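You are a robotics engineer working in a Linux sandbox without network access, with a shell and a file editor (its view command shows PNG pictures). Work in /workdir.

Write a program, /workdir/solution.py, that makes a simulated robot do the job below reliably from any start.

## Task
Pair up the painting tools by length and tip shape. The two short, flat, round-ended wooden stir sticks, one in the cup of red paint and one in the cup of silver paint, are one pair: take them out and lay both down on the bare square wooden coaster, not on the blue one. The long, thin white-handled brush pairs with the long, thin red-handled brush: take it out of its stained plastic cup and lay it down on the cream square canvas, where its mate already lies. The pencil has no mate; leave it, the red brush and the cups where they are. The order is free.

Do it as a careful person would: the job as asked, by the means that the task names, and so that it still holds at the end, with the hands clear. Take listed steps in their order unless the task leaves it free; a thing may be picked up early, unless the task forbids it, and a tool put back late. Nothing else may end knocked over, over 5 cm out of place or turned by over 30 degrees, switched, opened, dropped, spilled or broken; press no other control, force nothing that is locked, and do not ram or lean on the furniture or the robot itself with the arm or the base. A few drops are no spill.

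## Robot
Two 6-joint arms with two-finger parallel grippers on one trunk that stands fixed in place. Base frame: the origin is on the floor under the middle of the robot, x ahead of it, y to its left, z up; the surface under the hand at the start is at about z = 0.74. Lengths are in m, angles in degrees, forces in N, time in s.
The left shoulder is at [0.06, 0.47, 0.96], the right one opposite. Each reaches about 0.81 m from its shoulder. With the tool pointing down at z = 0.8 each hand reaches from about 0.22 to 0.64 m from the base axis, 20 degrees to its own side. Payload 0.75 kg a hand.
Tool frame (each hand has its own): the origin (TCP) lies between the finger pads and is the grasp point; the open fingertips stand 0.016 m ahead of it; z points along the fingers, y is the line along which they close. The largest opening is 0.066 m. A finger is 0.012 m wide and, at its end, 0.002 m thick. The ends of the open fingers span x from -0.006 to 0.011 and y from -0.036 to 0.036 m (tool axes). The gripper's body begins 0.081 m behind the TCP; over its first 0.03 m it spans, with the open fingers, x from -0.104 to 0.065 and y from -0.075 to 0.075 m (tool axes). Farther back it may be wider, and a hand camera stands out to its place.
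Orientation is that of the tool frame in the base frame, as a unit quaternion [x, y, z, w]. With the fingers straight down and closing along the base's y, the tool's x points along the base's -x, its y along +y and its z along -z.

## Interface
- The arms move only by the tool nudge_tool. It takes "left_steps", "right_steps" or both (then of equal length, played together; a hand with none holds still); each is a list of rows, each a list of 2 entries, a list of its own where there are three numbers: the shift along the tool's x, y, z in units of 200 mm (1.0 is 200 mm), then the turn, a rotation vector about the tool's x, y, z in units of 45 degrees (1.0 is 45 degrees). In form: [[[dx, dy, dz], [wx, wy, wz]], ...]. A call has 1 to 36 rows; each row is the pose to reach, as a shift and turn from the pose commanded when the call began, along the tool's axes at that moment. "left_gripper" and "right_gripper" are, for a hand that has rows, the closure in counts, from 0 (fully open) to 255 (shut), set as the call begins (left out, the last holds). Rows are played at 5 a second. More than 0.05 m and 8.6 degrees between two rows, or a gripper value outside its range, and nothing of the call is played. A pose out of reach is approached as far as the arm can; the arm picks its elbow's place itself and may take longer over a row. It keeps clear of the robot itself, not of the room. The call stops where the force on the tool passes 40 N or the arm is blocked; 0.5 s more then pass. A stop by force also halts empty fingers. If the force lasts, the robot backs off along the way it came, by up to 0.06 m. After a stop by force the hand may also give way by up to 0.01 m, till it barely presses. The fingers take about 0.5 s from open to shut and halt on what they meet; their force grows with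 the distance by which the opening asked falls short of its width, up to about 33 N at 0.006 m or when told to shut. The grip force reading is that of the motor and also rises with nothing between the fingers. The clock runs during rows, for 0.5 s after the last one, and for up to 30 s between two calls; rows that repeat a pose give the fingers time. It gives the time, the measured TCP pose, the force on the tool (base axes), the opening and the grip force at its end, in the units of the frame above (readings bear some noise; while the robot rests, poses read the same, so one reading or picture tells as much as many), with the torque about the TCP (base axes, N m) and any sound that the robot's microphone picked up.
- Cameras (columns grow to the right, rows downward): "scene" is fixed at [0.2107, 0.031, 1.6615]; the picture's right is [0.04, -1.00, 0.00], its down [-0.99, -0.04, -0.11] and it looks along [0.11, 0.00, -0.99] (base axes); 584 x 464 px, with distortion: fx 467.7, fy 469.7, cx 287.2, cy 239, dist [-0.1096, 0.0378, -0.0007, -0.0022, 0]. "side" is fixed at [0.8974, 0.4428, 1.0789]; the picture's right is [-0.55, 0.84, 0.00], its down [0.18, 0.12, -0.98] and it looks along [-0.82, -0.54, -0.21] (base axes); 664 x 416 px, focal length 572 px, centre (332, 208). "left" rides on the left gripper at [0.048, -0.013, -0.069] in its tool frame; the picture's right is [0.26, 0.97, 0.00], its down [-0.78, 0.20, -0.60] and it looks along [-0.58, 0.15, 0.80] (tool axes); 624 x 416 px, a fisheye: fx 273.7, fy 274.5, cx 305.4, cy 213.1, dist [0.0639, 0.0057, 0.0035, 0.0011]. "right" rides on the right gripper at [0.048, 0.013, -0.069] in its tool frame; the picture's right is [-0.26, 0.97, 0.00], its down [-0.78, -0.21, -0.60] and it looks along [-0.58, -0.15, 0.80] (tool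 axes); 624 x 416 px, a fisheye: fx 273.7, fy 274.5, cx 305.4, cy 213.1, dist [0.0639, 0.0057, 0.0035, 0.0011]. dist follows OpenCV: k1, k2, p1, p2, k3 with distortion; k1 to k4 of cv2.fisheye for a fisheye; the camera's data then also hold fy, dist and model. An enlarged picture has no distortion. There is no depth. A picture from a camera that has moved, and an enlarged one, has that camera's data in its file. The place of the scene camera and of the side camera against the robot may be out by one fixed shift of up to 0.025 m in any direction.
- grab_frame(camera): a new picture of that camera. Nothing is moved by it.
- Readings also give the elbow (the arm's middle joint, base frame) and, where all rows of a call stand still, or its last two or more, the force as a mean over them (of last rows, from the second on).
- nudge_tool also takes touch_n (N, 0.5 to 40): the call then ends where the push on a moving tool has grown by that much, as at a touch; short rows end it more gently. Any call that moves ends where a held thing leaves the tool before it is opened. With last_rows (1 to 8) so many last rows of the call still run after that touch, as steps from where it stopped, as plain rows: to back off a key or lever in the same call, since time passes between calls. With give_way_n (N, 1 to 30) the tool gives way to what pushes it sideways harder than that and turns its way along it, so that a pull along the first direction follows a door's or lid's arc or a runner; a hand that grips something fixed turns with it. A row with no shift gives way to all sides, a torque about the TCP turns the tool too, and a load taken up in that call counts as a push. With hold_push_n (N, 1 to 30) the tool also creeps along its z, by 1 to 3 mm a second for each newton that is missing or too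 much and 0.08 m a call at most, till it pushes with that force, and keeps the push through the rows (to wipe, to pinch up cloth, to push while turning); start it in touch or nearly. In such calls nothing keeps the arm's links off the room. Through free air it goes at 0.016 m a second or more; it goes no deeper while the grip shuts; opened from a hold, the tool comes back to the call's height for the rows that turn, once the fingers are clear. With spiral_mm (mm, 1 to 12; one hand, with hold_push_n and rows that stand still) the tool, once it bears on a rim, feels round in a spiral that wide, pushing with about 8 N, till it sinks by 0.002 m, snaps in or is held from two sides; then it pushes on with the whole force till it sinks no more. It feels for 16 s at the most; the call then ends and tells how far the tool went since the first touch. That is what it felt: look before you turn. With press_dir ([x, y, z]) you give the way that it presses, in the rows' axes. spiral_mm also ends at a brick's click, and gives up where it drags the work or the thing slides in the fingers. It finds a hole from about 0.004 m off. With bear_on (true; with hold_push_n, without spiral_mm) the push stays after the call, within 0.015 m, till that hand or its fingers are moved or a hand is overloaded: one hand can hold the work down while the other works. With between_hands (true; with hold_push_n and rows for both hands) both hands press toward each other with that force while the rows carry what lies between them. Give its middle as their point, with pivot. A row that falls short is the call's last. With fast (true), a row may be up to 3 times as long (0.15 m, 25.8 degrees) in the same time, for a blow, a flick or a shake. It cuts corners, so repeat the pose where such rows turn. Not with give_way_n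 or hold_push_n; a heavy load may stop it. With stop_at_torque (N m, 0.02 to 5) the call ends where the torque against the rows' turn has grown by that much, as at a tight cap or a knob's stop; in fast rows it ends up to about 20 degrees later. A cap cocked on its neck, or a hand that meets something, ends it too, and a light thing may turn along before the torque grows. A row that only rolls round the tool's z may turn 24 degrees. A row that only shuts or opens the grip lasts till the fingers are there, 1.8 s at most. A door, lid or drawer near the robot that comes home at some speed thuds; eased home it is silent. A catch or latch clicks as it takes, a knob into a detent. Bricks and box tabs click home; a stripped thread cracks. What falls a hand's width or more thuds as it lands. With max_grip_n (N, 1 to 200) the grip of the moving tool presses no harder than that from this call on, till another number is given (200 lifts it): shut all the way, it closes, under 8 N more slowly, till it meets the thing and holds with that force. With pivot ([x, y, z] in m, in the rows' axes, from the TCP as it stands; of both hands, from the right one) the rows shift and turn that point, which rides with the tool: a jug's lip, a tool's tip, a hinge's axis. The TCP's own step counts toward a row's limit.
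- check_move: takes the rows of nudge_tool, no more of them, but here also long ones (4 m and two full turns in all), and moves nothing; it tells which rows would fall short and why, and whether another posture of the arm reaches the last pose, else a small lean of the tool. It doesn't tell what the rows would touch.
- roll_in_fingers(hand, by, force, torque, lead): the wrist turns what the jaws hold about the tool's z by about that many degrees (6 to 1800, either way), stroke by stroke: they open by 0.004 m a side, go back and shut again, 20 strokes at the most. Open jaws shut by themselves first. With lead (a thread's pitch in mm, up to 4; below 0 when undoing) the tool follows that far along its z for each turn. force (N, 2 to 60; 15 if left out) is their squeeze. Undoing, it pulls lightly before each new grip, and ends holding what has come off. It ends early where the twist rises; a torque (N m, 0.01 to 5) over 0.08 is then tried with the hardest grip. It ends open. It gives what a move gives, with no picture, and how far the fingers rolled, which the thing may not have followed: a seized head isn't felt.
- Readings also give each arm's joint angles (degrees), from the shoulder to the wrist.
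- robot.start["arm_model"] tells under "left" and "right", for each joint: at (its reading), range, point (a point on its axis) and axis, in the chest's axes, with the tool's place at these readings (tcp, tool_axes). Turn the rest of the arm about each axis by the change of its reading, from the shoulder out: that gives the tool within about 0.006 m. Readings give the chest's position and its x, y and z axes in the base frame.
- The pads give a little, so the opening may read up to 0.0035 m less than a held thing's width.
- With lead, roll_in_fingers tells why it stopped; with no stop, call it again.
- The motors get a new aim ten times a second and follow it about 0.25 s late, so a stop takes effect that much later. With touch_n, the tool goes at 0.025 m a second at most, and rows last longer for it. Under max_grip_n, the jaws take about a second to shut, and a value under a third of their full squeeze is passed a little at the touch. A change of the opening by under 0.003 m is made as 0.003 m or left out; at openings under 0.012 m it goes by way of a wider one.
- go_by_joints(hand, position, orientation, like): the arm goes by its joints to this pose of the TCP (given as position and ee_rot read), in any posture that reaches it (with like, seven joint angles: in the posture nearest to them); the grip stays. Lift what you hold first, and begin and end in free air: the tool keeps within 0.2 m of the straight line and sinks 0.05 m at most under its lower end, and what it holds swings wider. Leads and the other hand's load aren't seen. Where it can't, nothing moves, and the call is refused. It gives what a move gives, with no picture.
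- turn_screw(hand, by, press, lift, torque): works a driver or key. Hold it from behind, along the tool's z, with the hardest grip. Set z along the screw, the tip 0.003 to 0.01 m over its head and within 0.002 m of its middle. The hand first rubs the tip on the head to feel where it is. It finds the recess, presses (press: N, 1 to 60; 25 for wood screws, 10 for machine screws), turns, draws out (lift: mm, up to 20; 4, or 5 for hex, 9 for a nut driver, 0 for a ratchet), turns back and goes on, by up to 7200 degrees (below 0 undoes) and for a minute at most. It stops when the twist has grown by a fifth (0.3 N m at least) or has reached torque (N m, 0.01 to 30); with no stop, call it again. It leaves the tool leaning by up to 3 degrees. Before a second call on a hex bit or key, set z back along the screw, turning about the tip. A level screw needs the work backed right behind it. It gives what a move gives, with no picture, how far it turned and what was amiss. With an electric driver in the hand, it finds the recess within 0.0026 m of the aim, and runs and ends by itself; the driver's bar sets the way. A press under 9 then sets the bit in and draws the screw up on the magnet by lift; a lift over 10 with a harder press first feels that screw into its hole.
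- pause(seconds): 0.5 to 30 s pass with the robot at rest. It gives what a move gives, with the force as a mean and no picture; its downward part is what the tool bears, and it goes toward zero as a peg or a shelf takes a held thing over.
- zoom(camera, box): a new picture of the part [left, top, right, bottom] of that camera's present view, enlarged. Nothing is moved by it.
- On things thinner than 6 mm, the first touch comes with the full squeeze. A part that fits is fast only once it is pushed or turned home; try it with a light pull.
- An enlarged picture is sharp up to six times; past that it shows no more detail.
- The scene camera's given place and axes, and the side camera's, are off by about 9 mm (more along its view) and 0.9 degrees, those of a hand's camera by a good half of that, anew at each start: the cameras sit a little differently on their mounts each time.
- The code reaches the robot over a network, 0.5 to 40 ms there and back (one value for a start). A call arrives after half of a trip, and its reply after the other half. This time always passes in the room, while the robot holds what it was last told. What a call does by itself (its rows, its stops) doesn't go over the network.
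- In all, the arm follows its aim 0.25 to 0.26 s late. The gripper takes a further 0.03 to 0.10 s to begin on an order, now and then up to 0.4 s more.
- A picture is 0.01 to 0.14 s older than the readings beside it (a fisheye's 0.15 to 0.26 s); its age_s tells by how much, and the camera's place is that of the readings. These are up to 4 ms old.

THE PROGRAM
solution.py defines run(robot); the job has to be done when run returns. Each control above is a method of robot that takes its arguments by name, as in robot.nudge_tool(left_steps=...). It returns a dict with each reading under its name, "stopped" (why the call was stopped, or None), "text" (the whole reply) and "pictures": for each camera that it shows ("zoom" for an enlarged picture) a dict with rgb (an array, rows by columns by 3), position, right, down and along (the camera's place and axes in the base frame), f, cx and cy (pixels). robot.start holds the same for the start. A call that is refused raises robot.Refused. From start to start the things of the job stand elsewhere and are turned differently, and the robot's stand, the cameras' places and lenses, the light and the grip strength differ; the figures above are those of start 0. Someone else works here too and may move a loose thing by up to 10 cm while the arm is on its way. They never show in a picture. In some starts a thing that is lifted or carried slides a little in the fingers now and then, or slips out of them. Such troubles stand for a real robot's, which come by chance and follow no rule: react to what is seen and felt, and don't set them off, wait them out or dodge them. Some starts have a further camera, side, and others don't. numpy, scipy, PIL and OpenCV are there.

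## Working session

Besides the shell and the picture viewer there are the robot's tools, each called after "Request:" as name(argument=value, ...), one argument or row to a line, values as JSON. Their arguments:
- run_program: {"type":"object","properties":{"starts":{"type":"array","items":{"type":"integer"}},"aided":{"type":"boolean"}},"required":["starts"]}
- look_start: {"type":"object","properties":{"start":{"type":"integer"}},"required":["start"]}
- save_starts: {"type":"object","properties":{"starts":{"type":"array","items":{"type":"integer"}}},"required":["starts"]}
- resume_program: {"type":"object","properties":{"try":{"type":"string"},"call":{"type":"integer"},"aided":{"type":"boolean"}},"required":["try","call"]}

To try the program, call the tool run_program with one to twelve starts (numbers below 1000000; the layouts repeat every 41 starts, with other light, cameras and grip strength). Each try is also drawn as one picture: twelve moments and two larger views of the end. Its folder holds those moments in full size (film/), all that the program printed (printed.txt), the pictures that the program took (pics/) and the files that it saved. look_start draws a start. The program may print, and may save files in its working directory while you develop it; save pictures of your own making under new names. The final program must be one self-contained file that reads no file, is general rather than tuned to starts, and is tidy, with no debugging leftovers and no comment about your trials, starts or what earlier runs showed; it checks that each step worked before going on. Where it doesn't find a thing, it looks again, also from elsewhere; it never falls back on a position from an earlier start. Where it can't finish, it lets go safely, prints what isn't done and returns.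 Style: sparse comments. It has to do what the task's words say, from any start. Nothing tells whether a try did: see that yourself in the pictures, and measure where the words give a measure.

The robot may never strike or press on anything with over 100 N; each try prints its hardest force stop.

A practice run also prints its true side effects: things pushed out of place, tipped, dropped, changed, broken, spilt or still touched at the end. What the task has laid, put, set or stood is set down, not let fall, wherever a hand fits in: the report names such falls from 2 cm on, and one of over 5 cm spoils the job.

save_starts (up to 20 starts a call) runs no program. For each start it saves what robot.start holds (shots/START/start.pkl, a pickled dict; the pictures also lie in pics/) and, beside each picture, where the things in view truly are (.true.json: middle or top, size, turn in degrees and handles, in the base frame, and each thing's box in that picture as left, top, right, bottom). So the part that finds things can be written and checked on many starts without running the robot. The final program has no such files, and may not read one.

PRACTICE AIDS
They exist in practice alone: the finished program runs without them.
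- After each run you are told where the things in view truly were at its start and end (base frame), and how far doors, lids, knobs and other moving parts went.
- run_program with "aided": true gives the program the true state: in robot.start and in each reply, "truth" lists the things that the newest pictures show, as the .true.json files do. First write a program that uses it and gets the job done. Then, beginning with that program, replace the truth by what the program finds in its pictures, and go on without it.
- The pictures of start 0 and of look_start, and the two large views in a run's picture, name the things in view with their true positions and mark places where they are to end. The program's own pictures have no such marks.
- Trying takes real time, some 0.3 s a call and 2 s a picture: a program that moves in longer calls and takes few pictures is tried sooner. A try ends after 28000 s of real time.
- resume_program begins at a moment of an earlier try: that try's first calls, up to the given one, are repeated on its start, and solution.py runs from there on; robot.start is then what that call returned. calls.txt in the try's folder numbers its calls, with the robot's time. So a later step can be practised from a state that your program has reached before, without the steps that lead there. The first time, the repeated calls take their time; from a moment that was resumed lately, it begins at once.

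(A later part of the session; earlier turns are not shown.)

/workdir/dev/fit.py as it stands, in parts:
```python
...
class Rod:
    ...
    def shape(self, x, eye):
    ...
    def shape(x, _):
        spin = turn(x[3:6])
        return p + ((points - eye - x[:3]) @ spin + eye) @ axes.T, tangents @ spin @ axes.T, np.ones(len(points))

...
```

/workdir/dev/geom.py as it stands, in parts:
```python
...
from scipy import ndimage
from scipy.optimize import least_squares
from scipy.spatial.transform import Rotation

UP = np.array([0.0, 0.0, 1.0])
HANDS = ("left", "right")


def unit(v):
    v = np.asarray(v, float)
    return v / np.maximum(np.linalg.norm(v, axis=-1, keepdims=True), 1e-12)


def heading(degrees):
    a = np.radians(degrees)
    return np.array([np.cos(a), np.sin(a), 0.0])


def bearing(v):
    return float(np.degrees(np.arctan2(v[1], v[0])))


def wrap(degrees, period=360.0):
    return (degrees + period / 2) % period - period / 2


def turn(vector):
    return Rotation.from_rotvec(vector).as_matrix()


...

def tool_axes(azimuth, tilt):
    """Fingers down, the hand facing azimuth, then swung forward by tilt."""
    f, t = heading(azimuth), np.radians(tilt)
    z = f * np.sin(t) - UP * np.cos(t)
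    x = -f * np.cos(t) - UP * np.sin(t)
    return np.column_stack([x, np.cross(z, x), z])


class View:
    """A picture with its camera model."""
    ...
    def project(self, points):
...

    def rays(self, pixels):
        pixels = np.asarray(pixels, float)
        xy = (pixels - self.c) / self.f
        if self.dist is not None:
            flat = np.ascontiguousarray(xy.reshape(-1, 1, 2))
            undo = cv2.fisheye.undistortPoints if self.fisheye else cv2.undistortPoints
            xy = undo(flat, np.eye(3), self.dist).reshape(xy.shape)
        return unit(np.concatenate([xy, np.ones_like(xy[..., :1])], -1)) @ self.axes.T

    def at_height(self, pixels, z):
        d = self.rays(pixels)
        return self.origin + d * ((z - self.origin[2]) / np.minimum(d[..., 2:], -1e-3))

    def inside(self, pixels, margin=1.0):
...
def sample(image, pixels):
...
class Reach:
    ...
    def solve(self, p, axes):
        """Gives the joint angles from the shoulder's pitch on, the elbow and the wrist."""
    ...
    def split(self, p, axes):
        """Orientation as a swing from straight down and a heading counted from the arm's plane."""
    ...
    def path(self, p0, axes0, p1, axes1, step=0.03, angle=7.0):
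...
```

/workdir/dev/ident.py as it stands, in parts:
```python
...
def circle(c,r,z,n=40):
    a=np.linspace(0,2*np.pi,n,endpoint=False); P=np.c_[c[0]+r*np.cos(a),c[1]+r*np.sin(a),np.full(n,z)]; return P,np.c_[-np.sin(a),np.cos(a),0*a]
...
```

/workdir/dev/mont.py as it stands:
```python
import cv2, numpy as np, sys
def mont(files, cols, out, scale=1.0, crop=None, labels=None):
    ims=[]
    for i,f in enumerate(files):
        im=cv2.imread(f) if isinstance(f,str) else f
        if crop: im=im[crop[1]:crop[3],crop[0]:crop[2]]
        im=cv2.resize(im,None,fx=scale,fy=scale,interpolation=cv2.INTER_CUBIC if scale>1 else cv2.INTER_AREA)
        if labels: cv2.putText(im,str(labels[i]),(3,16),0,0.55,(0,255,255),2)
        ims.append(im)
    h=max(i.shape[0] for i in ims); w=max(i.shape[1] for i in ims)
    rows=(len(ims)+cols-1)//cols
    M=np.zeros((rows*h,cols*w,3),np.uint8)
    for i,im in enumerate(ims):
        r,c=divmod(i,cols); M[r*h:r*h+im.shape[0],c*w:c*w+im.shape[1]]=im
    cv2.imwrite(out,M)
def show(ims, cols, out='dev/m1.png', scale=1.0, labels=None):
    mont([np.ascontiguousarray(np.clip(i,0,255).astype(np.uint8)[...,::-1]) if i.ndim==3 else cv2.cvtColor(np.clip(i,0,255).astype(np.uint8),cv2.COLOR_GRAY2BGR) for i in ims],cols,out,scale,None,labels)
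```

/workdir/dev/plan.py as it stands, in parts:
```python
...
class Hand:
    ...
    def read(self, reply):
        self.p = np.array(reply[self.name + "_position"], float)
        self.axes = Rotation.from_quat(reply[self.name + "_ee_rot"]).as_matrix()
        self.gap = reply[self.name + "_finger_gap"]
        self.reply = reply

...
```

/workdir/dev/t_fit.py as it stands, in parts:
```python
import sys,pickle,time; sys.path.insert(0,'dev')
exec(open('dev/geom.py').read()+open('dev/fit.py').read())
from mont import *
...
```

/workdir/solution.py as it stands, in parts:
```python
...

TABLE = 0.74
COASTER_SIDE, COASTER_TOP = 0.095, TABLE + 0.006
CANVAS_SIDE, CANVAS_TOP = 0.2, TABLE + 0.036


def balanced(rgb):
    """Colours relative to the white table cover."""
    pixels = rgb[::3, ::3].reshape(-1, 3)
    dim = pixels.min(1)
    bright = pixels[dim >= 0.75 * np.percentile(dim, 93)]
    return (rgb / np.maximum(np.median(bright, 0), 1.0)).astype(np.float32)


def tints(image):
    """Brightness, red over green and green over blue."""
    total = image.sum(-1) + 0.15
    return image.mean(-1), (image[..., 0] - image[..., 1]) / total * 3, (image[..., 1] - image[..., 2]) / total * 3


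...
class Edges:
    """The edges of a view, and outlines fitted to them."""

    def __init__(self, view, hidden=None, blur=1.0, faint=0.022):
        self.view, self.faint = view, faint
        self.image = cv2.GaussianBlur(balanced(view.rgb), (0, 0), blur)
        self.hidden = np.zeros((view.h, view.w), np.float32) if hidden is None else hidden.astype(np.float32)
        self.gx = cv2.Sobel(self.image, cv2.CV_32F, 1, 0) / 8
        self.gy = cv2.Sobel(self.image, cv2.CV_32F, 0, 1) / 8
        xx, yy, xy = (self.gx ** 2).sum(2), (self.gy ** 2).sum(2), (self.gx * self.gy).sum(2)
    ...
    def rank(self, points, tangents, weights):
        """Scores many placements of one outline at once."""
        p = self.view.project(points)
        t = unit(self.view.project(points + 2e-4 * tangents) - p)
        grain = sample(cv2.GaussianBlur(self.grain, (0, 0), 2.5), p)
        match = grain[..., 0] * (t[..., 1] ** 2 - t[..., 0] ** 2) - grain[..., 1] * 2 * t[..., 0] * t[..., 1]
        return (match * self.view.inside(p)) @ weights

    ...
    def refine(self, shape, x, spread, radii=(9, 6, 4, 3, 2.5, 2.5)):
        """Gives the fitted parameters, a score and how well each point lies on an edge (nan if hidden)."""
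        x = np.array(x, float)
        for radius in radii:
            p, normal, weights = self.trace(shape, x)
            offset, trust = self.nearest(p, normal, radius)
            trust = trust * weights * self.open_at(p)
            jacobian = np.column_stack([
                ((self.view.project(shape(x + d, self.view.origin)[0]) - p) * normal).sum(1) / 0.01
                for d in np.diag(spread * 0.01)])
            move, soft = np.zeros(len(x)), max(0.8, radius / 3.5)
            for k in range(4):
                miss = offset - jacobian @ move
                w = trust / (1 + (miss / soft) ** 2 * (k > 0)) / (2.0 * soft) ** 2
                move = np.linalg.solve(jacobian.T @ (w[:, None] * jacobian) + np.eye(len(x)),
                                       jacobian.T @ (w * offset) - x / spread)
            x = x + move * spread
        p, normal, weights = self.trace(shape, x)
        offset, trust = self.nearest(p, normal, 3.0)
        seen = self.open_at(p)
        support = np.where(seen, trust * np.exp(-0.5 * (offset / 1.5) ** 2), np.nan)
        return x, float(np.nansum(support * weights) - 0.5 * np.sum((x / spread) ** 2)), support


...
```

```bash
cd /workdir && for s in 1 2 3 4 5 6; do echo "== $s"; grep -E "^(PLAN|gripped|held|touch|down|fit 2|open)" runs/006_start$s/log.txt | sed -e "s/stopped in row/row/; s/(.* hand): the force.*tool got//; s/'name': //; s/'size': \[[^]]*\], //; s/'foot_top_z'/ft/; s/'centre': //" | grep -E "^(PLAN|gripped|touch|down)" | cut -c1-130; done
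```

```text
== 1
PLAN art brush left 62 [0.295 0.255 0.776] 180 0.0 0.0586 0.0448
gripped 0.0054 17.1
touch row 9  [ 0.236  0.3   -0.287] 
down {'art brush', [0.299, 0.253, 0.789], 'yaw': 90.0, 'tilt': 84, ft: [0.777, 0.801]}
PLAN silver stir stick right 54 [0.563 0.006 0.746] 40 0.0 0.0578 0.9744
gripped 0.0068 28.1
touch row 3  [-0.973 -3.131 14.134] 
down {'silver stir stick', [0.555, 0.0, 0.775], 'yaw': -48.0, 'tilt': 85, ft: [0.769, 0.782]}
PLAN red stir stick right 34 [ 0.581 -0.016  0.746] 40 16.0 7.1904 0.0475
gripped 0.0078 12.5
touch row 3  [-0.728 -0.163 14.802] 
down {'red stir stick', [0.57, -0.021, 0.768], 'yaw': -46.0, 'tilt': 68, ft: [0.746, 0.79]}
== 2
PLAN art brush left 66 [0.375 0.155 0.776] 0 0.0 0.061 0.0133
gripped 0.0049 15.0
touch row 9  [-2.032  1.1   -0.558] 
down {'art brush', [0.365, 0.155, 0.788], 'yaw': -88.0, 'tilt': 82, ft: [0.773, 0.803]}
PLAN silver stir stick right 54 [ 0.605 -0.035  0.746] 30 0.0 0.1166 0.8154
gripped 0.007 18.8
touch row 2  [-1.031 -2.668 11.534] 
down {'silver stir stick', [0.595, -0.037, 0.775], 'yaw': -62.0, 'tilt': 84, ft: [0.768, 0.782]}
PLAN red stir stick right 46 [ 0.591 -0.011  0.746] 30 0.0 1.0032 0.0547
gripped 0.0087 15.7
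touch row 9  [ 2.885 -0.034 -2.444] 
down {'red stir stick', [0.58, -0.009, 0.759], 'yaw': -60.0, 'tilt': 89, ft: [0.757, 0.761]}
== 3
PLAN art brush left 66 [0.375 0.155 0.776] 0 0.0 0.0618 0.014
gripped 0.0056 19.2
touch row 11  [ 0.568 -1.3   -2.058] 
down {'art brush', [0.372, 0.147, 0.788], 'yaw': -97.0, 'tilt': 87, ft: [0.779, 0.797]}
PLAN silver stir stick right 58 [ 0.571 -0.022  0.746] 30 0.0 0.0064 0.9646
gripped 0.0086 14.1
touch row 7  [-0.196 -0.463  5.453] 
down {'silver stir stick', [0.568, -0.032, 0.756], 'yaw': -60.0, 'tilt': 82, ft: [0.747, 0.765]}
PLAN red stir stick right 46 [0.549 0.006 0.746] 30 0.0 1.1996 0.0572
gripped 0.0086 13.7
touch row 3  [-0.915 -1.434  9.956] 
down {'red stir stick', [0.552, -0.005, 0.758], 'yaw': -60.0, 'tilt': 79, ft: [0.745, 0.77]}
== 4
PLAN art brush left 62 [0.295 0.155 0.776] 180 0.0 0.0064 0.0295
gripped 0.0055 17.5
touch row 10  [ 1.836  0.1   -1.387] 
down {'art brush', [0.299, 0.153, 0.783], 'yaw': 88.0, 'tilt': 83, ft: [0.769, 0.798]}
PLAN silver stir stick right 58 [ 0.585 -0.046  0.746] 20 0.0 0.0064 0.7352
gripped 0.0086 14.5
touch row 3  [-0.968  0.23  14.253] 
down {'silver stir stick', [0.577, -0.042, 0.772], 'yaw': -67.0, 'tilt': 84, ft: [0.764, 0.779]}
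PLAN red stir stick right 50 [ 0.575 -0.02   0.746] 20 0.0 0.1827 0.1168
gripped 0.0086 18.6
touch row 3  [-0.938 -2.553 10.402] 
down {'red stir stick', [0.566, -0.018, 0.764], 'yaw': -67.0, 'tilt': 83, ft: [0.755, 0.773]}
== 5
PLAN art brush left 62 [0.295 0.205 0.776] 180 0.0 0.0064 0.0416
gripped 0.0062 17.6
touch row 11  [-0.364  0.5   -3.387] 
down {'art brush', [0.3, 0.209, 0.784], 'yaw': 88.0, 'tilt': 84, ft: [0.771, 0.796]}
PLAN silver stir stick right 50 [0.561 0.027 0.746] 40 0.0 0.2067 1.1365
gripped 0.0087 16.4
touch row 2  [-0.828 -2.763 14.302] 
down {'silver stir stick', [0.554, 0.023, 0.771], 'yaw': -49.0, 'tilt': 84, ft: [0.764, 0.779]}
PLAN red stir stick right 38 [0.543 0.049 0.746] 40 8.0 2.3344 0.0487
gripped 0.0077 17.3
touch row 3  [-2.593 -3.297  8.256] 
down {'red stir stick', [0.532, 0.043, 0.766], 'yaw': -48.0, 'tilt': 75, ft: [0.75, 0.782]}
== 6
PLAN art brush left 62 [0.295 0.255 0.776] 180 0.0 0.0584 0.0501
gripped 0.0065 27.2
touch row 11  [ 0.736  0.3   -3.687] 
down {'art brush', [0.306, 0.248, 0.787], 'yaw': 97.0, 'tilt': 86, ft: [0.776, 0.797]}
PLAN silver stir stick right 54 [0.516 0.048 0.746] 40 0.0 0.0576 0.6262
gripped 0.0073 26.9
touch row 3  [-2.271 -4.282  9.934] 
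down {'silver stir stick', [0.509, 0.043, 0.766], 'yaw': -50.0, 'tilt': 82, ft: [0.756, 0.776]}
PLAN red stir stick left 70 [0.498 0.07  0.746] 40 0.0 1.1368 0.0646
gripped 0.0063 29.5
touch row 2  [-0.472 -0.834 18.305] 
down {'red stir stick', [0.491, 0.075, 0.772], 'yaw': -48.0, 'tilt': 81, ft: [0.762, 0.783]}
```

```bash
cd /workdir && python3 - <<'EOF'
import sys,pickle; sys.path.insert(0,'dev')
from mont import show
ims=[]
for s in (1,2,3,4,5,6):
    L=pickle.load(open(f'runs/006_start{s}/log.pkl','rb'))
    ims.append(L[0]['pic']['rgb'])
    print(s,L[0]['pic']['rgb'].shape,L[0]['pic']['position'],L[0]['pic']['f'])
show(ims,3,scale=1.0,labels=list(range(1,7)))
L=pickle.load(open(f'runs/004_start1/log.pkl','rb'))
print(L[1]['pic']['rgb'].shape)
EOF
```

```text
1 (464, 584, 3) [0.6317 0.2483 1.6773] 515.9
2 (464, 584, 3) [0.3371 0.1237 1.6956] 500.1
3 (464, 584, 3) [0.558  0.0666 1.6631] 488.6
4 (464, 584, 3) [0.2328 0.318  2.0334] 564.3
5 (464, 584, 3) [0.2691 0.1206 1.7025] 425.5
6 (464, 584, 3) [0.5896 0.2788 2.0097] 564.3
(462, 584, 3)
```

View /workdir/dev/m1.png

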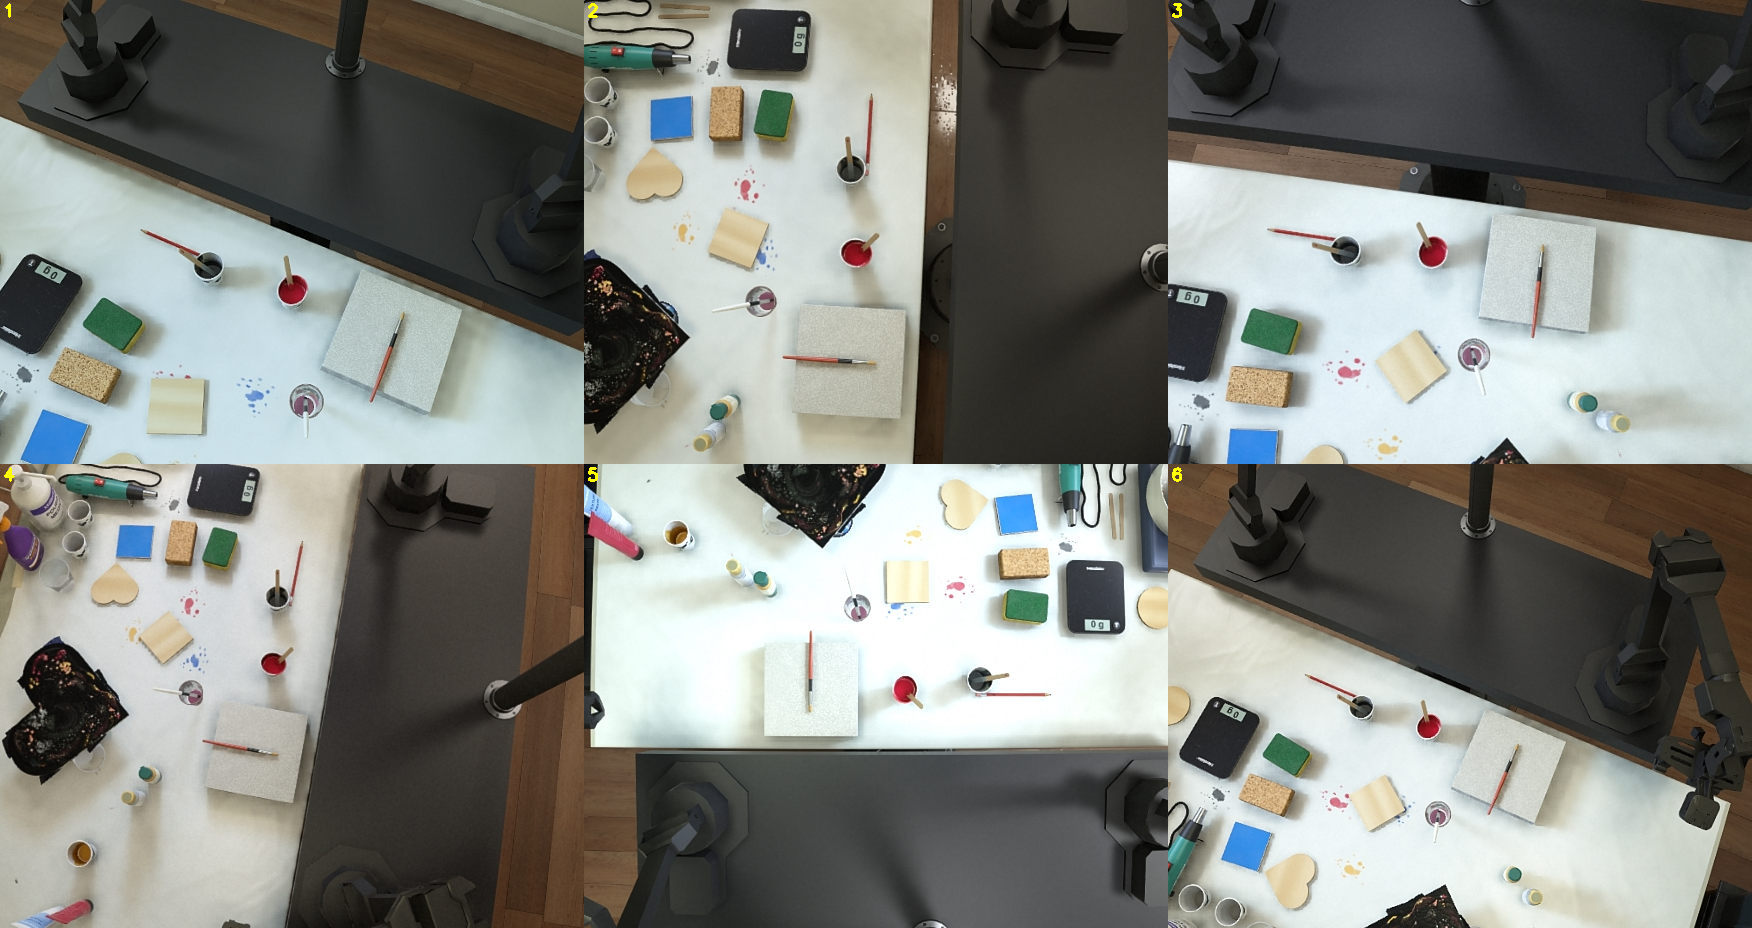

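```bash
cd /workdir && grep -n "zoom" dev/exp2.py | head; python3 - <<'EOF'
import sys,pickle; sys.path.insert(0,'dev')
from mont import show
ims=[]
for s in (0,1,4,15):
    L=pickle.load(open(f'runs/004_start{s}/log.pkl','rb'))
    ims+= [L[i]['pic']['rgb'] for i in range(1,6)]
    print([ (L[i]['pic']['rgb'].shape[:2],L[i]['pic']['f']) for i in range(1,6)])
show(ims,5,scale=0.6)
EOF
```

```text
35:        rec('z_'+n,None,robot.zoom(camera='scene',box=box))
36:    def look(tag,h,zoom=True):
38:        if zoom: rec(tag+'_z',h,robot.zoom(camera=h,box=[165,70,445,280]))
[((462, 584), 2401.6), ((462, 584), 2380.4), ((462, 584), 1778.8), ((462, 584), 2138.0), ((462, 584), 1185.0)]
[((462, 584), 2649.2), ((462, 584), 2641.5), ((462, 584), 1932.2), ((462, 584), 2285.4), ((462, 584), 1293.1)]
[((462, 584), 2904.0), ((462, 584), 2881.7), ((462, 584), 2165.4), ((462, 584), 2588.0), ((462, 584), 1439.5)]
[((462, 584), 2585.4), ((462, 584), 2575.3), ((462, 584), 1890.5), ((462, 584), 2266.4), ((462, 584), 1260.7)]
```

View /workdir/dev/m1.png

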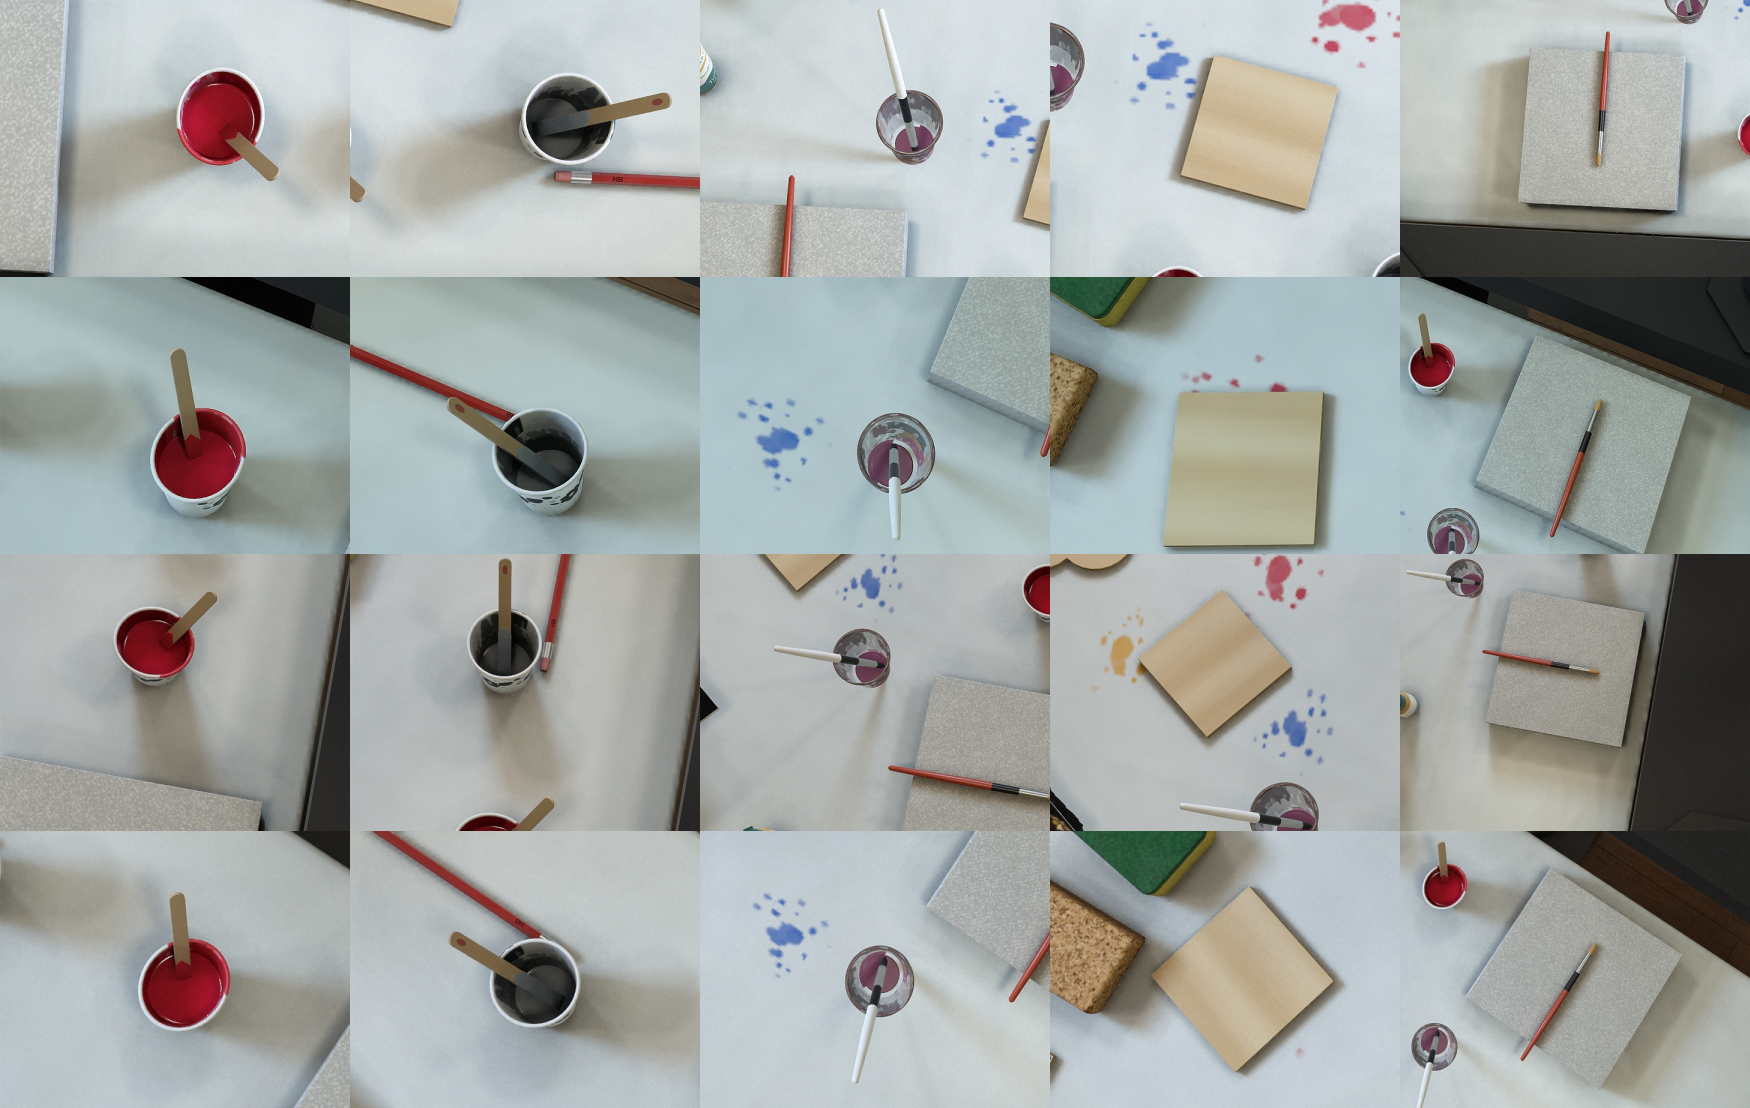

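```bash
cd /workdir && mkdir -p dev/old && cp dev/geom.py dev/fit.py dev/plan.py dev/exp3.py dev/old/ && rm -f dev/fing.pkl dev/id*.png && python3 - <<'EOF'
s=open('dev/geom.py').read()
s=s.replace('''import cv2
import numpy as np
''','''"""Lays the two stir sticks on the wooden coaster and the white brush on the canvas."""
import copy
from collections import namedtuple

import cv2
import numpy as np
''')
s=s.replace('''HANDS = ("left", "right")
''','''TABLE = 0.74
OPEN = 0.066
FINGER_TIP = 0.016
''')
s=s.replace('''    a = np.radians(degrees)
    return np.array([np.cos(a), np.sin(a), 0.0])
''','''    a = np.radians(degrees)
    return np.stack([np.cos(a), np.sin(a), 0.0 * a], -1)
''')
s=s.replace('''def tool_axes(''','''def levelling(normal):
    """The smallest turn that sets normal upright."""
    axis = np.cross(normal, UP)
    return turn(unit(axis) * np.arctan2(np.linalg.norm(axis), normal[2]))


def lattice(xs, ys, zs):
    return np.array([(x, y, z) for x in xs for y in ys for z in zs])


def ramp(value, zero, one):
    return np.clip((value - zero) / (one - zero), 0.0, 1.0)


def tool_axes(''')
s=s.replace('''    def rays(self, pixels):
        pixels = np.asarray(pixels, float)
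        xy = (pixels - self.c) / self.f
        if self.dist is not None:
            flat = np.ascontiguousarray(xy.reshape(-1, 1, 2))
            undo = cv2.fisheye.undistortPoints if self.fisheye else cv2.undistortPoints
            xy = undo(flat, np.eye(3), self.dist).reshape(xy.shape)
        return unit(np.concatenate([xy, np.ones_like(xy[..., :1])], -1)) @ self.axes.T

    def at_height(self, pixels, z):
        d = self.rays(pixels)
        return self.origin + d * ((z - self.origin[2]) / np.minimum(d[..., 2:], -1e-3))
''','''    def at_height(self, point, z):
        """Where the line of sight through point meets the level z."""
        return self.origin + (point - self.origin) * (z - self.origin[2]) / (point[2] - self.origin[2])
''')
s=s.replace("from scipy.optimize import least_squares\n","")
open('dev/geom.py','w').write(s)
EOF
cat > dev/fit.py <<'EOF'


def balanced(rgb):
    """Colours relative to the white table cover."""
    pixels = rgb[::3, ::3].reshape(-1, 3)
    dim = pixels.min(1)
    bright = pixels[dim >= 0.75 * np.percentile(dim, 93)]
    return (rgb / np.maximum(np.median(bright, 0), 1.0)).astype(np.float32)


def tints(image):
    """Brightness, red over green and green over blue."""
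    total = image.sum(-1) / 3 + 0.05
    return image.mean(-1), (image[..., 0] - image[..., 1]) / total, (image[..., 1] - image[..., 2]) / total


def wooden(image):
    light, red, yellow = tints(image)
    return (ramp(red + yellow, 0.12, 0.22) * ramp(yellow - 0.35 * red, 0.0, 0.06)
            * ramp(red - 0.15 * yellow, -0.02, 0.03) * ramp(light, 0.12, 0.22))


def reddish(image):
    light, red, yellow = tints(image)
    return ramp(red - np.abs(yellow), 0.15, 0.45) * ramp(light, 0.04, 0.1)


def neutral(image):
    _, red, yellow = tints(image)
    return ramp(np.abs(red) + np.abs(yellow), 0.26, 0.14)


def pale(image):
    return neutral(image) * ramp(image.mean(-1), 0.45, 0.65)


def grey(image):
    return neutral(image) * ramp(image.mean(-1), 0.92, 0.8)


def dark(image):
    return ramp(image.max(-1), 0.7, 0.4)


def grain_of(gx, gy, faint):
    """Edge directions as doubled angles, with strong and weak edges counting alike."""
    xx, yy, xy = (gx ** 2).sum(2), (gy ** 2).sum(2), (gx * gy).sum(2)
    return np.dstack([xx - yy, 2 * xy]) / (xx + yy + faint ** 2)[..., None]


def grain_along(tangents):
    return np.stack([tangents[..., 1] ** 2 - tangents[..., 0] ** 2, -2 * tangents[..., 0] * tangents[..., 1]], -1)


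class Edges:
    """The edges of a view, and outlines fitted to them."""

    def __init__(self, view, hidden=None, faint=0.022):
        self.view, self.faint = view, faint
        self.sharp = balanced(view.rgb)
        self.image = cv2.GaussianBlur(self.sharp, (0, 0), 1.0)
        self.hidden = np.zeros((view.h, view.w), np.float32) if hidden is None else hidden.astype(np.float32)
        self.gx = cv2.Sobel(self.image, cv2.CV_32F, 1, 0) / 8
        self.gy = cv2.Sobel(self.image, cv2.CV_32F, 0, 1) / 8
        self.grain = grain_of(self.gx, self.gy, faint) * (1 - self.hidden)[..., None]

    def trace(self, points, tangents):
        p = self.view.project(points)
        return p, unit(self.view.project(points + 2e-4 * tangents) - p)

    def open_at(self, p):
        return self.view.inside(p, 3) & (sample(self.hidden, p) < 0.05)

    def shows(self, colour, points):
        """How much of what is seen at these points has this colour."""
        p = self.view.project(points)
        return share(np.where(self.open_at(p), colour(sample(self.image, p)), np.nan))

    def scan(self, shape, seeds, anchor, radius, keep=5, step=3):
        """Slides each seed across the picture. Gives the best seeds with their shifts."""
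        view = self.view
        scale = view.f[0] / ((anchor - view.origin) @ view.axes[:, 2])
        n = int(np.clip(radius * scale, step, 240) / step)
        pad = 2 * n * step + step
        grain = np.pad(cv2.GaussianBlur(self.grain, (0, 0), step * 0.8), ((pad, pad), (pad, pad), (0, 0)))
        scores = np.zeros((len(seeds), 2 * n + 1, 2 * n + 1), np.float32)
        for score, x in zip(scores, seeds):
            points, tangents, weights = shape(x, view.origin)
            p, t = self.trace(points, tangents)
            near = view.inside(p, -n * step)
            for (u, v), (a, b) in zip(np.rint(p[near]).astype(int) + pad, (grain_along(t) * weights[:, None])[near]):
                patch = grain[v - n * step:v + n * step + 1:step, u - n * step:u + n * step + 1:step]
                score += patch[..., 0] * a + patch[..., 1] * b
        best, which = scores.max(0), scores.argmax(0)
        rows, cols = np.nonzero(best == ndimage.maximum_filter(best, 5))
        return [(np.array(seeds[which[rows[k], cols[k]]], float),
                 view.axes[:, :2] @ [cols[k] - n, rows[k] - n] * step / scale)
                for k in np.argsort(-best[rows, cols])[:keep]]

    def rank(self, points, tangents, weights):
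        """Scores many placements of one outline at once."""
        p, t = self.trace(points, tangents)
        match = (sample(cv2.GaussianBlur(self.grain, (0, 0), 2.5), p) * grain_along(t)).sum(-1)
        return (match * self.view.inside(p)) @ weights

    def nearest(self, p, t, radius):
        normal = np.column_stack([-t[:, 1], t[:, 0]])
        offsets = np.arange(-radius - 0.5, radius + 0.6, 0.5)
        line = p[:, None] + normal[:, None] * offsets[:, None]
        slope = sum(sample(self.gx, line + k * t[:, None]) * normal[:, None, :1]
                    + sample(self.gy, line + k * t[:, None]) * normal[:, None, 1:] for k in (-2.0, 0.0, 2.0)) / 3
        size = np.linalg.norm(slope, axis=2)
        before, here, after = size[:, :-2], size[:, 1:-1], size[:, 2:]
        merit = (here >= before) * (here > after) * here / (here + 2 * self.faint)
        i, k = np.arange(len(p)), (merit * np.exp(-0.6 * (offsets[1:-1] / radius) ** 2)).argmax(1)
        fine = 0.25 * (before[i, k] - after[i, k]) / np.minimum(before[i, k] - 2 * here[i, k] + after[i, k], -1e-9)
        return normal, offsets[1:-1][k] + np.clip(fine, -0.5, 0.5), ramp(merit[i, k], 0.12, 0.4)

    def refine(self, shape, x, spread, radii=(9, 6, 4, 3, 2.5, 2.5)):
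        """Gives the fitted parameters, a score and how well each point lies on an edge (nan if hidden)."""
        x, eye = np.array(x, float), self.view.origin
        for radius in radii:
            points, tangents, weights = shape(x, eye)
            p, t = self.trace(points, tangents)
            normal, offset, trust = self.nearest(p, t, radius)
            trust = trust * weights * self.open_at(p)
            jacobian = np.column_stack([((self.view.project(shape(x + d, eye)[0]) - p) * normal).sum(1) / 0.01
                                        for d in np.diag(spread * 0.01)])
            move, soft = np.zeros(len(x)), max(0.8, radius / 3.5)
            for k in range(4):
                miss = offset - jacobian @ move
                w = trust / (1 + (miss / soft) ** 2 * (k > 0)) / (2.0 * soft) ** 2
                move = np.linalg.solve(jacobian.T @ (w[:, None] * jacobian) + np.eye(len(x)),
                                       jacobian.T @ (w * offset) - x / spread)
            x = x + move * spread
        points, tangents, weights = shape(x, eye)
        p, t = self.trace(points, tangents)
        _, offset, trust = self.nearest(p, t, 3.0)
        support = np.where(self.open_at(p), trust * np.exp(-0.5 * (offset / 1.5) ** 2), np.nan)
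        return x, float(np.nansum(support * weights) - 0.5 * np.sum((x / spread) ** 2)), support


def share(support):
    seen = np.isfinite(support)
    return float(support[seen].mean()) if seen.sum() >= 4 else 0.0


Surface = namedtuple("Surface", "name side top colour")
COASTER = Surface("wooden coaster", 0.095, TABLE + 0.006, wooden)
CANVAS = Surface("canvas", 0.2, TABLE + 0.036, pale)

Cup = namedtuple("Cup", "radius height bead")
PAPER_CUP, PLASTIC_CUP = Cup(0.028, 0.055, 0.001), Cup(0.027, 0.06, 0.001)


class Stick:
    """The build of a tool, measured from its clean end, and how it leans in a cup."""

    flat, length, half_thick = True, 0.114, 0.001
    profile = ([0.0, 0.114], [0.00475, 0.00475])
    cup, tilt, middle, in_view = PAPER_CUP, 36.0, (0.0175, 0.051), 0.058
    grip, spacing, goal = 0.02, 0.031, COASTER
    clean, marked = np.linspace(0.004, 0.05, 12), np.linspace(0.08, 0.108, 12)

    def __init__(self, name, handle, mark, paint):
        self.name, self.handle, self.mark, self.paint = name, handle, mark, paint

    def outline(self, tip, axes, eye, length):
        """axes: x from the clean end toward the other, y across, z out of the upper face."""
        ends = [(tip, -1.0)] + ([(tip + axes[:, 0] * self.length, 1.0)] if length >= self.length and self.flat else [])
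        s = np.linspace(0.005, min(length, self.length - 0.005), int(length / 0.0025))
        half, wide = np.interp(s, *self.profile)[:, None], self.profile[1][0]
        spine = tip + s[:, None] * axes[:, 0]
        across = axes[:, 1] if self.flat else unit(np.cross(eye - tip, axes[:, 0]))
        points = [spine + across * half, spine - across * half]
        tangents = [np.tile(axes[:, 0], (2 * len(s), 1))]
        outward = [np.tile(across, (len(s), 1)), np.tile(-across, (len(s), 1))]
        a = np.radians(np.linspace(-66, 66, 7))[:, None]
        for end, sign in ends:
            out, deep = (sign * axes[:, 0], 0.0045) if self.flat else (unit(np.cross(eye - tip, across)), wide)
            points.append(end - sign * axes[:, 0] * deep + out * deep * np.cos(a) + across * wide * np.sin(a))
            tangents.append(unit(across * wide * np.cos(a) - out * deep * np.sin(a)))
            outward.append(out * wide * np.cos(a) + across * deep * np.sin(a))
        points, outward = np.vstack(points), np.vstack(outward)
        if self.flat:
            sight = unit(eye - points)
            lean = -(sight * unit(outward)).sum(1) * np.sign(sight @ axes[:, 2])
            points = points + np.clip(lean * 30, -1, 1)[:, None] * self.half_thick * axes[:, 2]
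        return points, np.vstack(tangents), np.r_[np.ones(2 * len(s)), np.full(len(points) - 2 * len(s), 2.0)]


class Brush(Stick):
    flat, length, half_thick = False, 0.16, 0.004
    profile = ([0.0, 0.01, 0.03, 0.05, 0.07, 0.09, 0.094, 0.148, 0.16],
               [0.0024, 0.0029, 0.0035, 0.0039, 0.004, 0.004, 0.0038, 0.0033, 0.001])
    cup, tilt, middle, in_view = PLASTIC_CUP, 30.0, (0.0253, 0.074), 0.116
    grip, spacing, goal = 0.05, 0.045, CANVAS
    clean, marked = np.linspace(0.008, 0.08, 12), np.linspace(0.096, 0.114, 8)


TOOLS = (Brush("white brush", pale, dark, None),
         Stick("silver stir stick", wooden, grey, dark),
         Stick("red stir stick", wooden, reddish, reddish))


class Rod:
    """Where a tool is: its clean end, its axes and the middle of its cup's rim, if it stands in one."""

    def __init__(self, tool, tip, axes, rim=None, upright=np.eye(3)):
        self.tool, self.tip, self.axes, self.rim, self.upright = tool, tip, axes, rim, upright
        self.standing = rim is not None
        self.middle = self.at(tool.length / 2)

    @staticmethod
    def through(tool, middle, azimuth, slope, rim=None):
        axes = turn(UP * np.radians(azimuth)) @ turn([0.0, np.radians(slope), 0.0])
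        return Rod(tool, middle - axes[:, 0] * tool.length / 2, axes, rim)

    @staticmethod
    def leaning(tool, place, azimuth):
        foot = np.r_[place[:2], TABLE]
        middle = foot - heading(azimuth) * tool.middle[0] + UP * tool.middle[1]
        return Rod.through(tool, middle, azimuth, 90 - tool.tilt, foot + UP * tool.cup.height)

    def at(self, distance):
        return self.tip + np.multiply.outer(distance, self.axes[:, 0])

    def spine(self):
        return self.at(np.linspace(0, self.tool.length, 17))

    def extent(self):
        if not self.standing:
            return self.spine()
        return np.vstack([self.tip, self.rim + heading(np.arange(0, 360, 45)) * self.tool.cup.radius])

    def moved(self, x):
        pivot, spin = self.rim if self.standing else self.middle, turn(x[3:6])
        return Rod(self.tool, pivot + x[:3] + spin @ (self.tip - pivot), spin @ self.axes @ turn([x[6], 0.0, 0.0]),
                   pivot + x[:3] if self.standing else None, spin @ self.upright)

    def shape(self, x, eye):
        rod, tool = self.moved(x), self.tool
        points, tangents, weights = tool.outline(rod.tip, rod.axes, eye, tool.in_view if rod.standing else tool.length)
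        if rod.standing:
            ring, along, ones = rim_outline(rod.rim + x[7:10], rod.upright, tool.cup, x[10:12], eye)
            return np.vstack([points, ring]), np.vstack([tangents, along]), np.r_[weights, ones / 2]
        return points, tangents, weights

    def likeness(self, edges):
        """How well the colours along it suit the tool."""
        clean = edges.shows(self.tool.handle, self.at(self.tool.clean))
        if self.standing and self.tool.flat:
            return clean
        return min(clean, edges.shows(self.tool.mark, self.at(self.tool.marked)))


RIM_POINTS = 72


def rim_outline(centre, axes, cup, oval, eye):
    a = np.linspace(0, 2 * np.pi, RIM_POINTS // 2, endpoint=False)[:, None]
    ring = centre + (axes[:, 0] * np.cos(a) + axes[:, 1] * np.sin(a)) * (
        cup.radius + oval[0] * np.cos(2 * a) + oval[1] * np.sin(2 * a))
    along = axes[:, 1] * np.cos(a) - axes[:, 0] * np.sin(a)
    out = unit(np.cross(along, eye - ring)) * cup.bead
    return np.vstack([ring + out, ring - out]), np.vstack([along, along]), np.ones(RIM_POINTS)


def locate_rod(edges, rod, spread, angles):
    """Fits a tool, with its cup's rim, near where it is expected. Gives it and the support for the fit."""
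    eye, tool, angles = edges.view.origin, rod.tool, np.radians(np.broadcast_to(angles, 3))
    radius = 2.2 * spread[0] + 0.1 * angles[0]
    spread = np.r_[spread, angles, 0.12 if tool.flat else 1e-3]
    starts = []
    if rod.standing:
        spread = np.r_[spread, [0.0015] * 3, 0.001, 0.001]
        points, tangents, weights = tool.outline(rod.tip, rod.axes, eye, tool.in_view)
        spins = np.random.default_rng(0).normal(0, 1.3, (4000, 3)) * angles
        spins[:, 2] = wrap(spins[:, 2], 2 * np.pi)
        turns = Rotation.from_rotvec(spins).as_matrix().transpose(0, 2, 1)

        def rim(x, _):
            return rim_outline(rod.rim + x[:3], rod.upright, tool.cup, x[3:], eye)

        seeds = [np.r_[unit(rod.rim - eye) * d, 0, 0] for d in np.linspace(-0.7, 0.7, 7) * radius]
        for x, shift in edges.scan(rim, seeds, rod.rim, radius, keep=4):
            x[:3] += shift
            x = edges.refine(rim, x, np.r_[spread[:3] + 0.05 * angles[0], 0.001, 0.001], (6, 4, 3))[0]
            scores = edges.rank(rod.rim + x[:3] + (points - rod.rim) @ turns, tangents @ turns, weights)
            for k in np.argsort(0.3 * ((spins / angles) ** 2).sum(1) - scores)[:2]:
                starts.append(np.r_[x[:3], spins[k], np.zeros(4), turn(-2 * UP * spins[k, 2])[:2, :2] @ x[3:]])
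    else:
        seeds = [np.r_[unit(rod.middle - eye) * d * spread[2], rod.axes[:, 1] * b * angles[0] + UP * a * angles[2], 0]
                 for d in (-1.5, 0.0, 1.5) for a in np.linspace(-2, 2, 9) for b in (-1.2, 0.0, 1.2)]
        for x, shift in edges.scan(rod.shape, seeds, rod.middle, radius, keep=8):
            x[:3] += shift
            starts.append(x)
    fits = [edges.refine(rod.shape, x, spread) for x in starts]
    x, _, support = max(fits, key=lambda fit: fit[1] + 20 * rod.moved(fit[0]).likeness(edges))
    LOG('  rod', tool.name, x[:3] * 1e3, np.degrees(x[3:7]), share(support[:-RIM_POINTS] if rod.standing else support), share(support[-RIM_POINTS:]) if rod.standing else '', 'like', rod.moved(x).likeness(edges))
    if rod.standing:
        return rod.moved(x), min(share(support[:-RIM_POINTS]), 1.6 * share(support[-RIM_POINTS:]))
    return rod.moved(x), share(support)


class Square:
    """The coaster or the canvas, by the middle of its top."""

    def __init__(self, surface, centre, axes):
        self.surface, self.centre, self.axes = surface, centre, axes

    def place(self, local):
        return self.centre + local @ self.axes.T

    def local(self, points):
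        return (points - self.centre) @ self.axes

    def covers(self, points, border=0.0):
        return np.abs(self.local(points)[..., :2]).max(-1) < self.surface.side / 2 + border

    def spread(self, part, count=7):
        steps = np.linspace(-0.5, 0.5, count) * part * self.surface.side
        return self.place(lattice(steps, steps, (0.0,)))

    def moved(self, x):
        return Square(self.surface, self.centre + x[:3], turn(x[3:6]) @ self.axes)

    def sides(self):
        outward = np.repeat(heading(np.arange(0, 360, 90)), 20, 0) @ self.axes.T
        tangents = np.cross(self.axes[:, 2], outward)
        steps = np.tile(np.linspace(-0.46, 0.46, 20), 4)[:, None]
        return self.centre + (outward / 2 + tangents * steps) * self.surface.side, tangents, outward

    def shape(self, x, eye):
        square = self.moved(x)
        points, tangents, outward = square.sides()
        facing = ((eye - self.centre) * outward).sum(1) > self.surface.side / 2
        drop = facing[:, None] * (self.surface.top - TABLE) * square.axes[:, 2]
        return points - drop, tangents, np.ones(len(points))


def finger_mask(view, p, axes, gap):
    section = [(0.005, 0.002, FINGER_TIP), (0.013, 0.011, -0.014), (0.021, 0.028, -0.042)]
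    mask = np.zeros((view.h, view.w), np.uint8)
    for side in (-1, 1):
        hull = np.vstack([lattice((-x, x), side * (gap / 2 + np.array([0.0, y])), (z,)) for x, y, z in section])
        pixels = np.clip(view.project(p + hull @ axes.T), -5e3, 5e3)
        cv2.fillConvexPoly(mask, cv2.convexHull(np.rint(pixels).astype(np.int32)), 1)
    return cv2.dilate(mask, np.ones((11, 11), np.uint8))


def fingertip_outline():
    points, tangents, y = [], [], OPEN / 2
    lines = (((0.005, y, FINGER_TIP), (-0.005, y, FINGER_TIP), 0.2, 5),
             ((0.005, y + 0.0008, FINGER_TIP), (0.0123, y + 0.01, -0.014), 0.05, 10),
             ((-0.005, y, FINGER_TIP), (-0.013, y + 0.0015, -0.014), 0.05, 10))
    for side in (-1, 1):
        for a, b, first, count in lines:
            a, b = np.multiply(a, (1, side, 1)), np.multiply(b, (1, side, 1))
            points += [a + (b - a) * t for t in np.linspace(first, 0.8, count)]
            tangents += [unit(b - a)] * count
    return np.array(points), np.array(tangents)


def fit_mount(view, p, axes):
    """How a hand camera lies against its stated place, seen from the open fingers: a shift and a turn in tool axes."""
    points, tangents = fingertip_outline()
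    eye = axes.T @ (view.origin - p)

    def shape(x, _):
        spin = turn(x[3:6])
        return p + ((points - eye - x[:3]) @ spin + eye) @ axes.T, tangents @ spin @ axes.T, np.ones(len(points))

    edges = Edges(view, faint=0.1)
    seeds = [np.r_[axes.T @ view.axes[:, 2] * d, np.zeros(3)] for d in np.arange(-0.021, 0.022, 0.003)]
    fits = []
    for x, shift in edges.scan(shape, seeds, p + axes[:, 2] * FINGER_TIP, 0.014, step=2):
        x[:3] -= axes.T @ shift
        fits.append(edges.refine(shape, x, np.repeat([0.006, 0.007], 3), (5, 4, 3, 2.5, 2.5)))
    x, _, support = max(fits, key=lambda fit: fit[1])
    return x, min(share(half) for half in np.split(support, 2))
EOF
cat > dev/find.py <<'EOF'


class Overhead:
    """A view redrawn as from straight above, true for things at the height of centre."""

    def __init__(self, edges, centre, reach, cell=0.0025):
        n = np.ceil(np.broadcast_to(reach, 2) / cell).astype(int)
        fine = np.dstack(np.mgrid[-2 * n[0]:2 * n[0] + 2, -2 * n[1]:2 * n[1] + 2, 0:1][..., 0])
        points = centre + (fine - [0.5, 0.5, 0.0]) * cell / 2
        pixels = edges.view.project(points)
        size = (2 * n[1] + 1, 2 * n[0] + 1)
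        self.cell, self.points = cell, cv2.resize(points, size, interpolation=cv2.INTER_AREA)
        self.image = cv2.resize(sample(edges.sharp, pixels), size, interpolation=cv2.INTER_AREA)
        self.seen = cv2.erode(edges.open_at(pixels)[::2, ::2].astype(np.float32), np.ones((3, 3), np.uint8))
        gx, gy = (cv2.Sobel(self.image, cv2.CV_32F, *order) / 8 for order in ((0, 1), (1, 0)))
        self.grain = cv2.GaussianBlur(grain_of(gx, gy, 0.025) * self.seen[..., None], (0, 0), 0.8)

    def mean(self, field, offsets, weights=1.0):
        """For each cell, the mean of field at these offsets from it."""
        cells = np.rint(offsets[:, :2] / self.cell).astype(int)
        n = np.abs(cells).max()
        kernel = np.zeros((2 * n + 1, 2 * n + 1), np.float32)
        np.add.at(kernel, tuple((cells + n).T), weights / len(cells))
        return cv2.filter2D((field * self.seen).astype(np.float32), -1, kernel, borderType=cv2.BORDER_CONSTANT)

    def edged(self, offsets, tangents):
        return sum(self.mean(self.grain[..., k], offsets, grain_along(tangents)[:, k]) for k in (0, 1))

    def peaks(self, score, azimuths, keep, apart):
        """The best places for a pattern, as (score, place, azimuth)."""
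        best, which = np.full(self.seen.shape, -np.inf), np.zeros(self.seen.shape)
        for azimuth in azimuths:
            scores = score(azimuth)
            which[scores > best] = azimuth
            best = np.maximum(best, scores)
        rows, cols = np.nonzero(best == ndimage.maximum_filter(best, 2 * int(apart / self.cell) + 1))
        return [(best[rows[k], cols[k]], self.points[rows[k], cols[k]], which[rows[k], cols[k]])
                for k in np.argsort(-best[rows, cols])[:keep]]


WORK_MIDDLE, WORK_REACH = np.array([0.5, 0.0, 0.0]), (0.33, 0.62)


def workspace(frame, z):
    return Overhead(frame, WORK_MIDDLE + UP * z, WORK_REACH)


def guess_squares(top, surface, azimuths, keep=3):
    colour = surface.colour(top.image)
    brush = cv2.dilate(reddish(top.image), np.ones((5, 5), np.uint8))

    def score(azimuth):
        square = Square(surface, np.zeros(3), turn(UP * np.radians(azimuth)))
        points, tangents, outward = square.sides()
        inner = top.mean(colour, square.spread(0.86, 15))
        if surface is COASTER:
            return top.edged(points, tangents) + 0.6 * inner - 0.4 * top.mean(colour, points + outward * 0.009)
        return top.edged(points, tangents) + 0.4 * inner + 0.2 * ramp(top.mean(brush, square.spread(0.9, 21)), 0, 0.02)

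    return [(value, Square(surface, place, turn(UP * np.radians(azimuth))))
            for value, place, azimuth in top.peaks(score, azimuths, keep, 0.03)]


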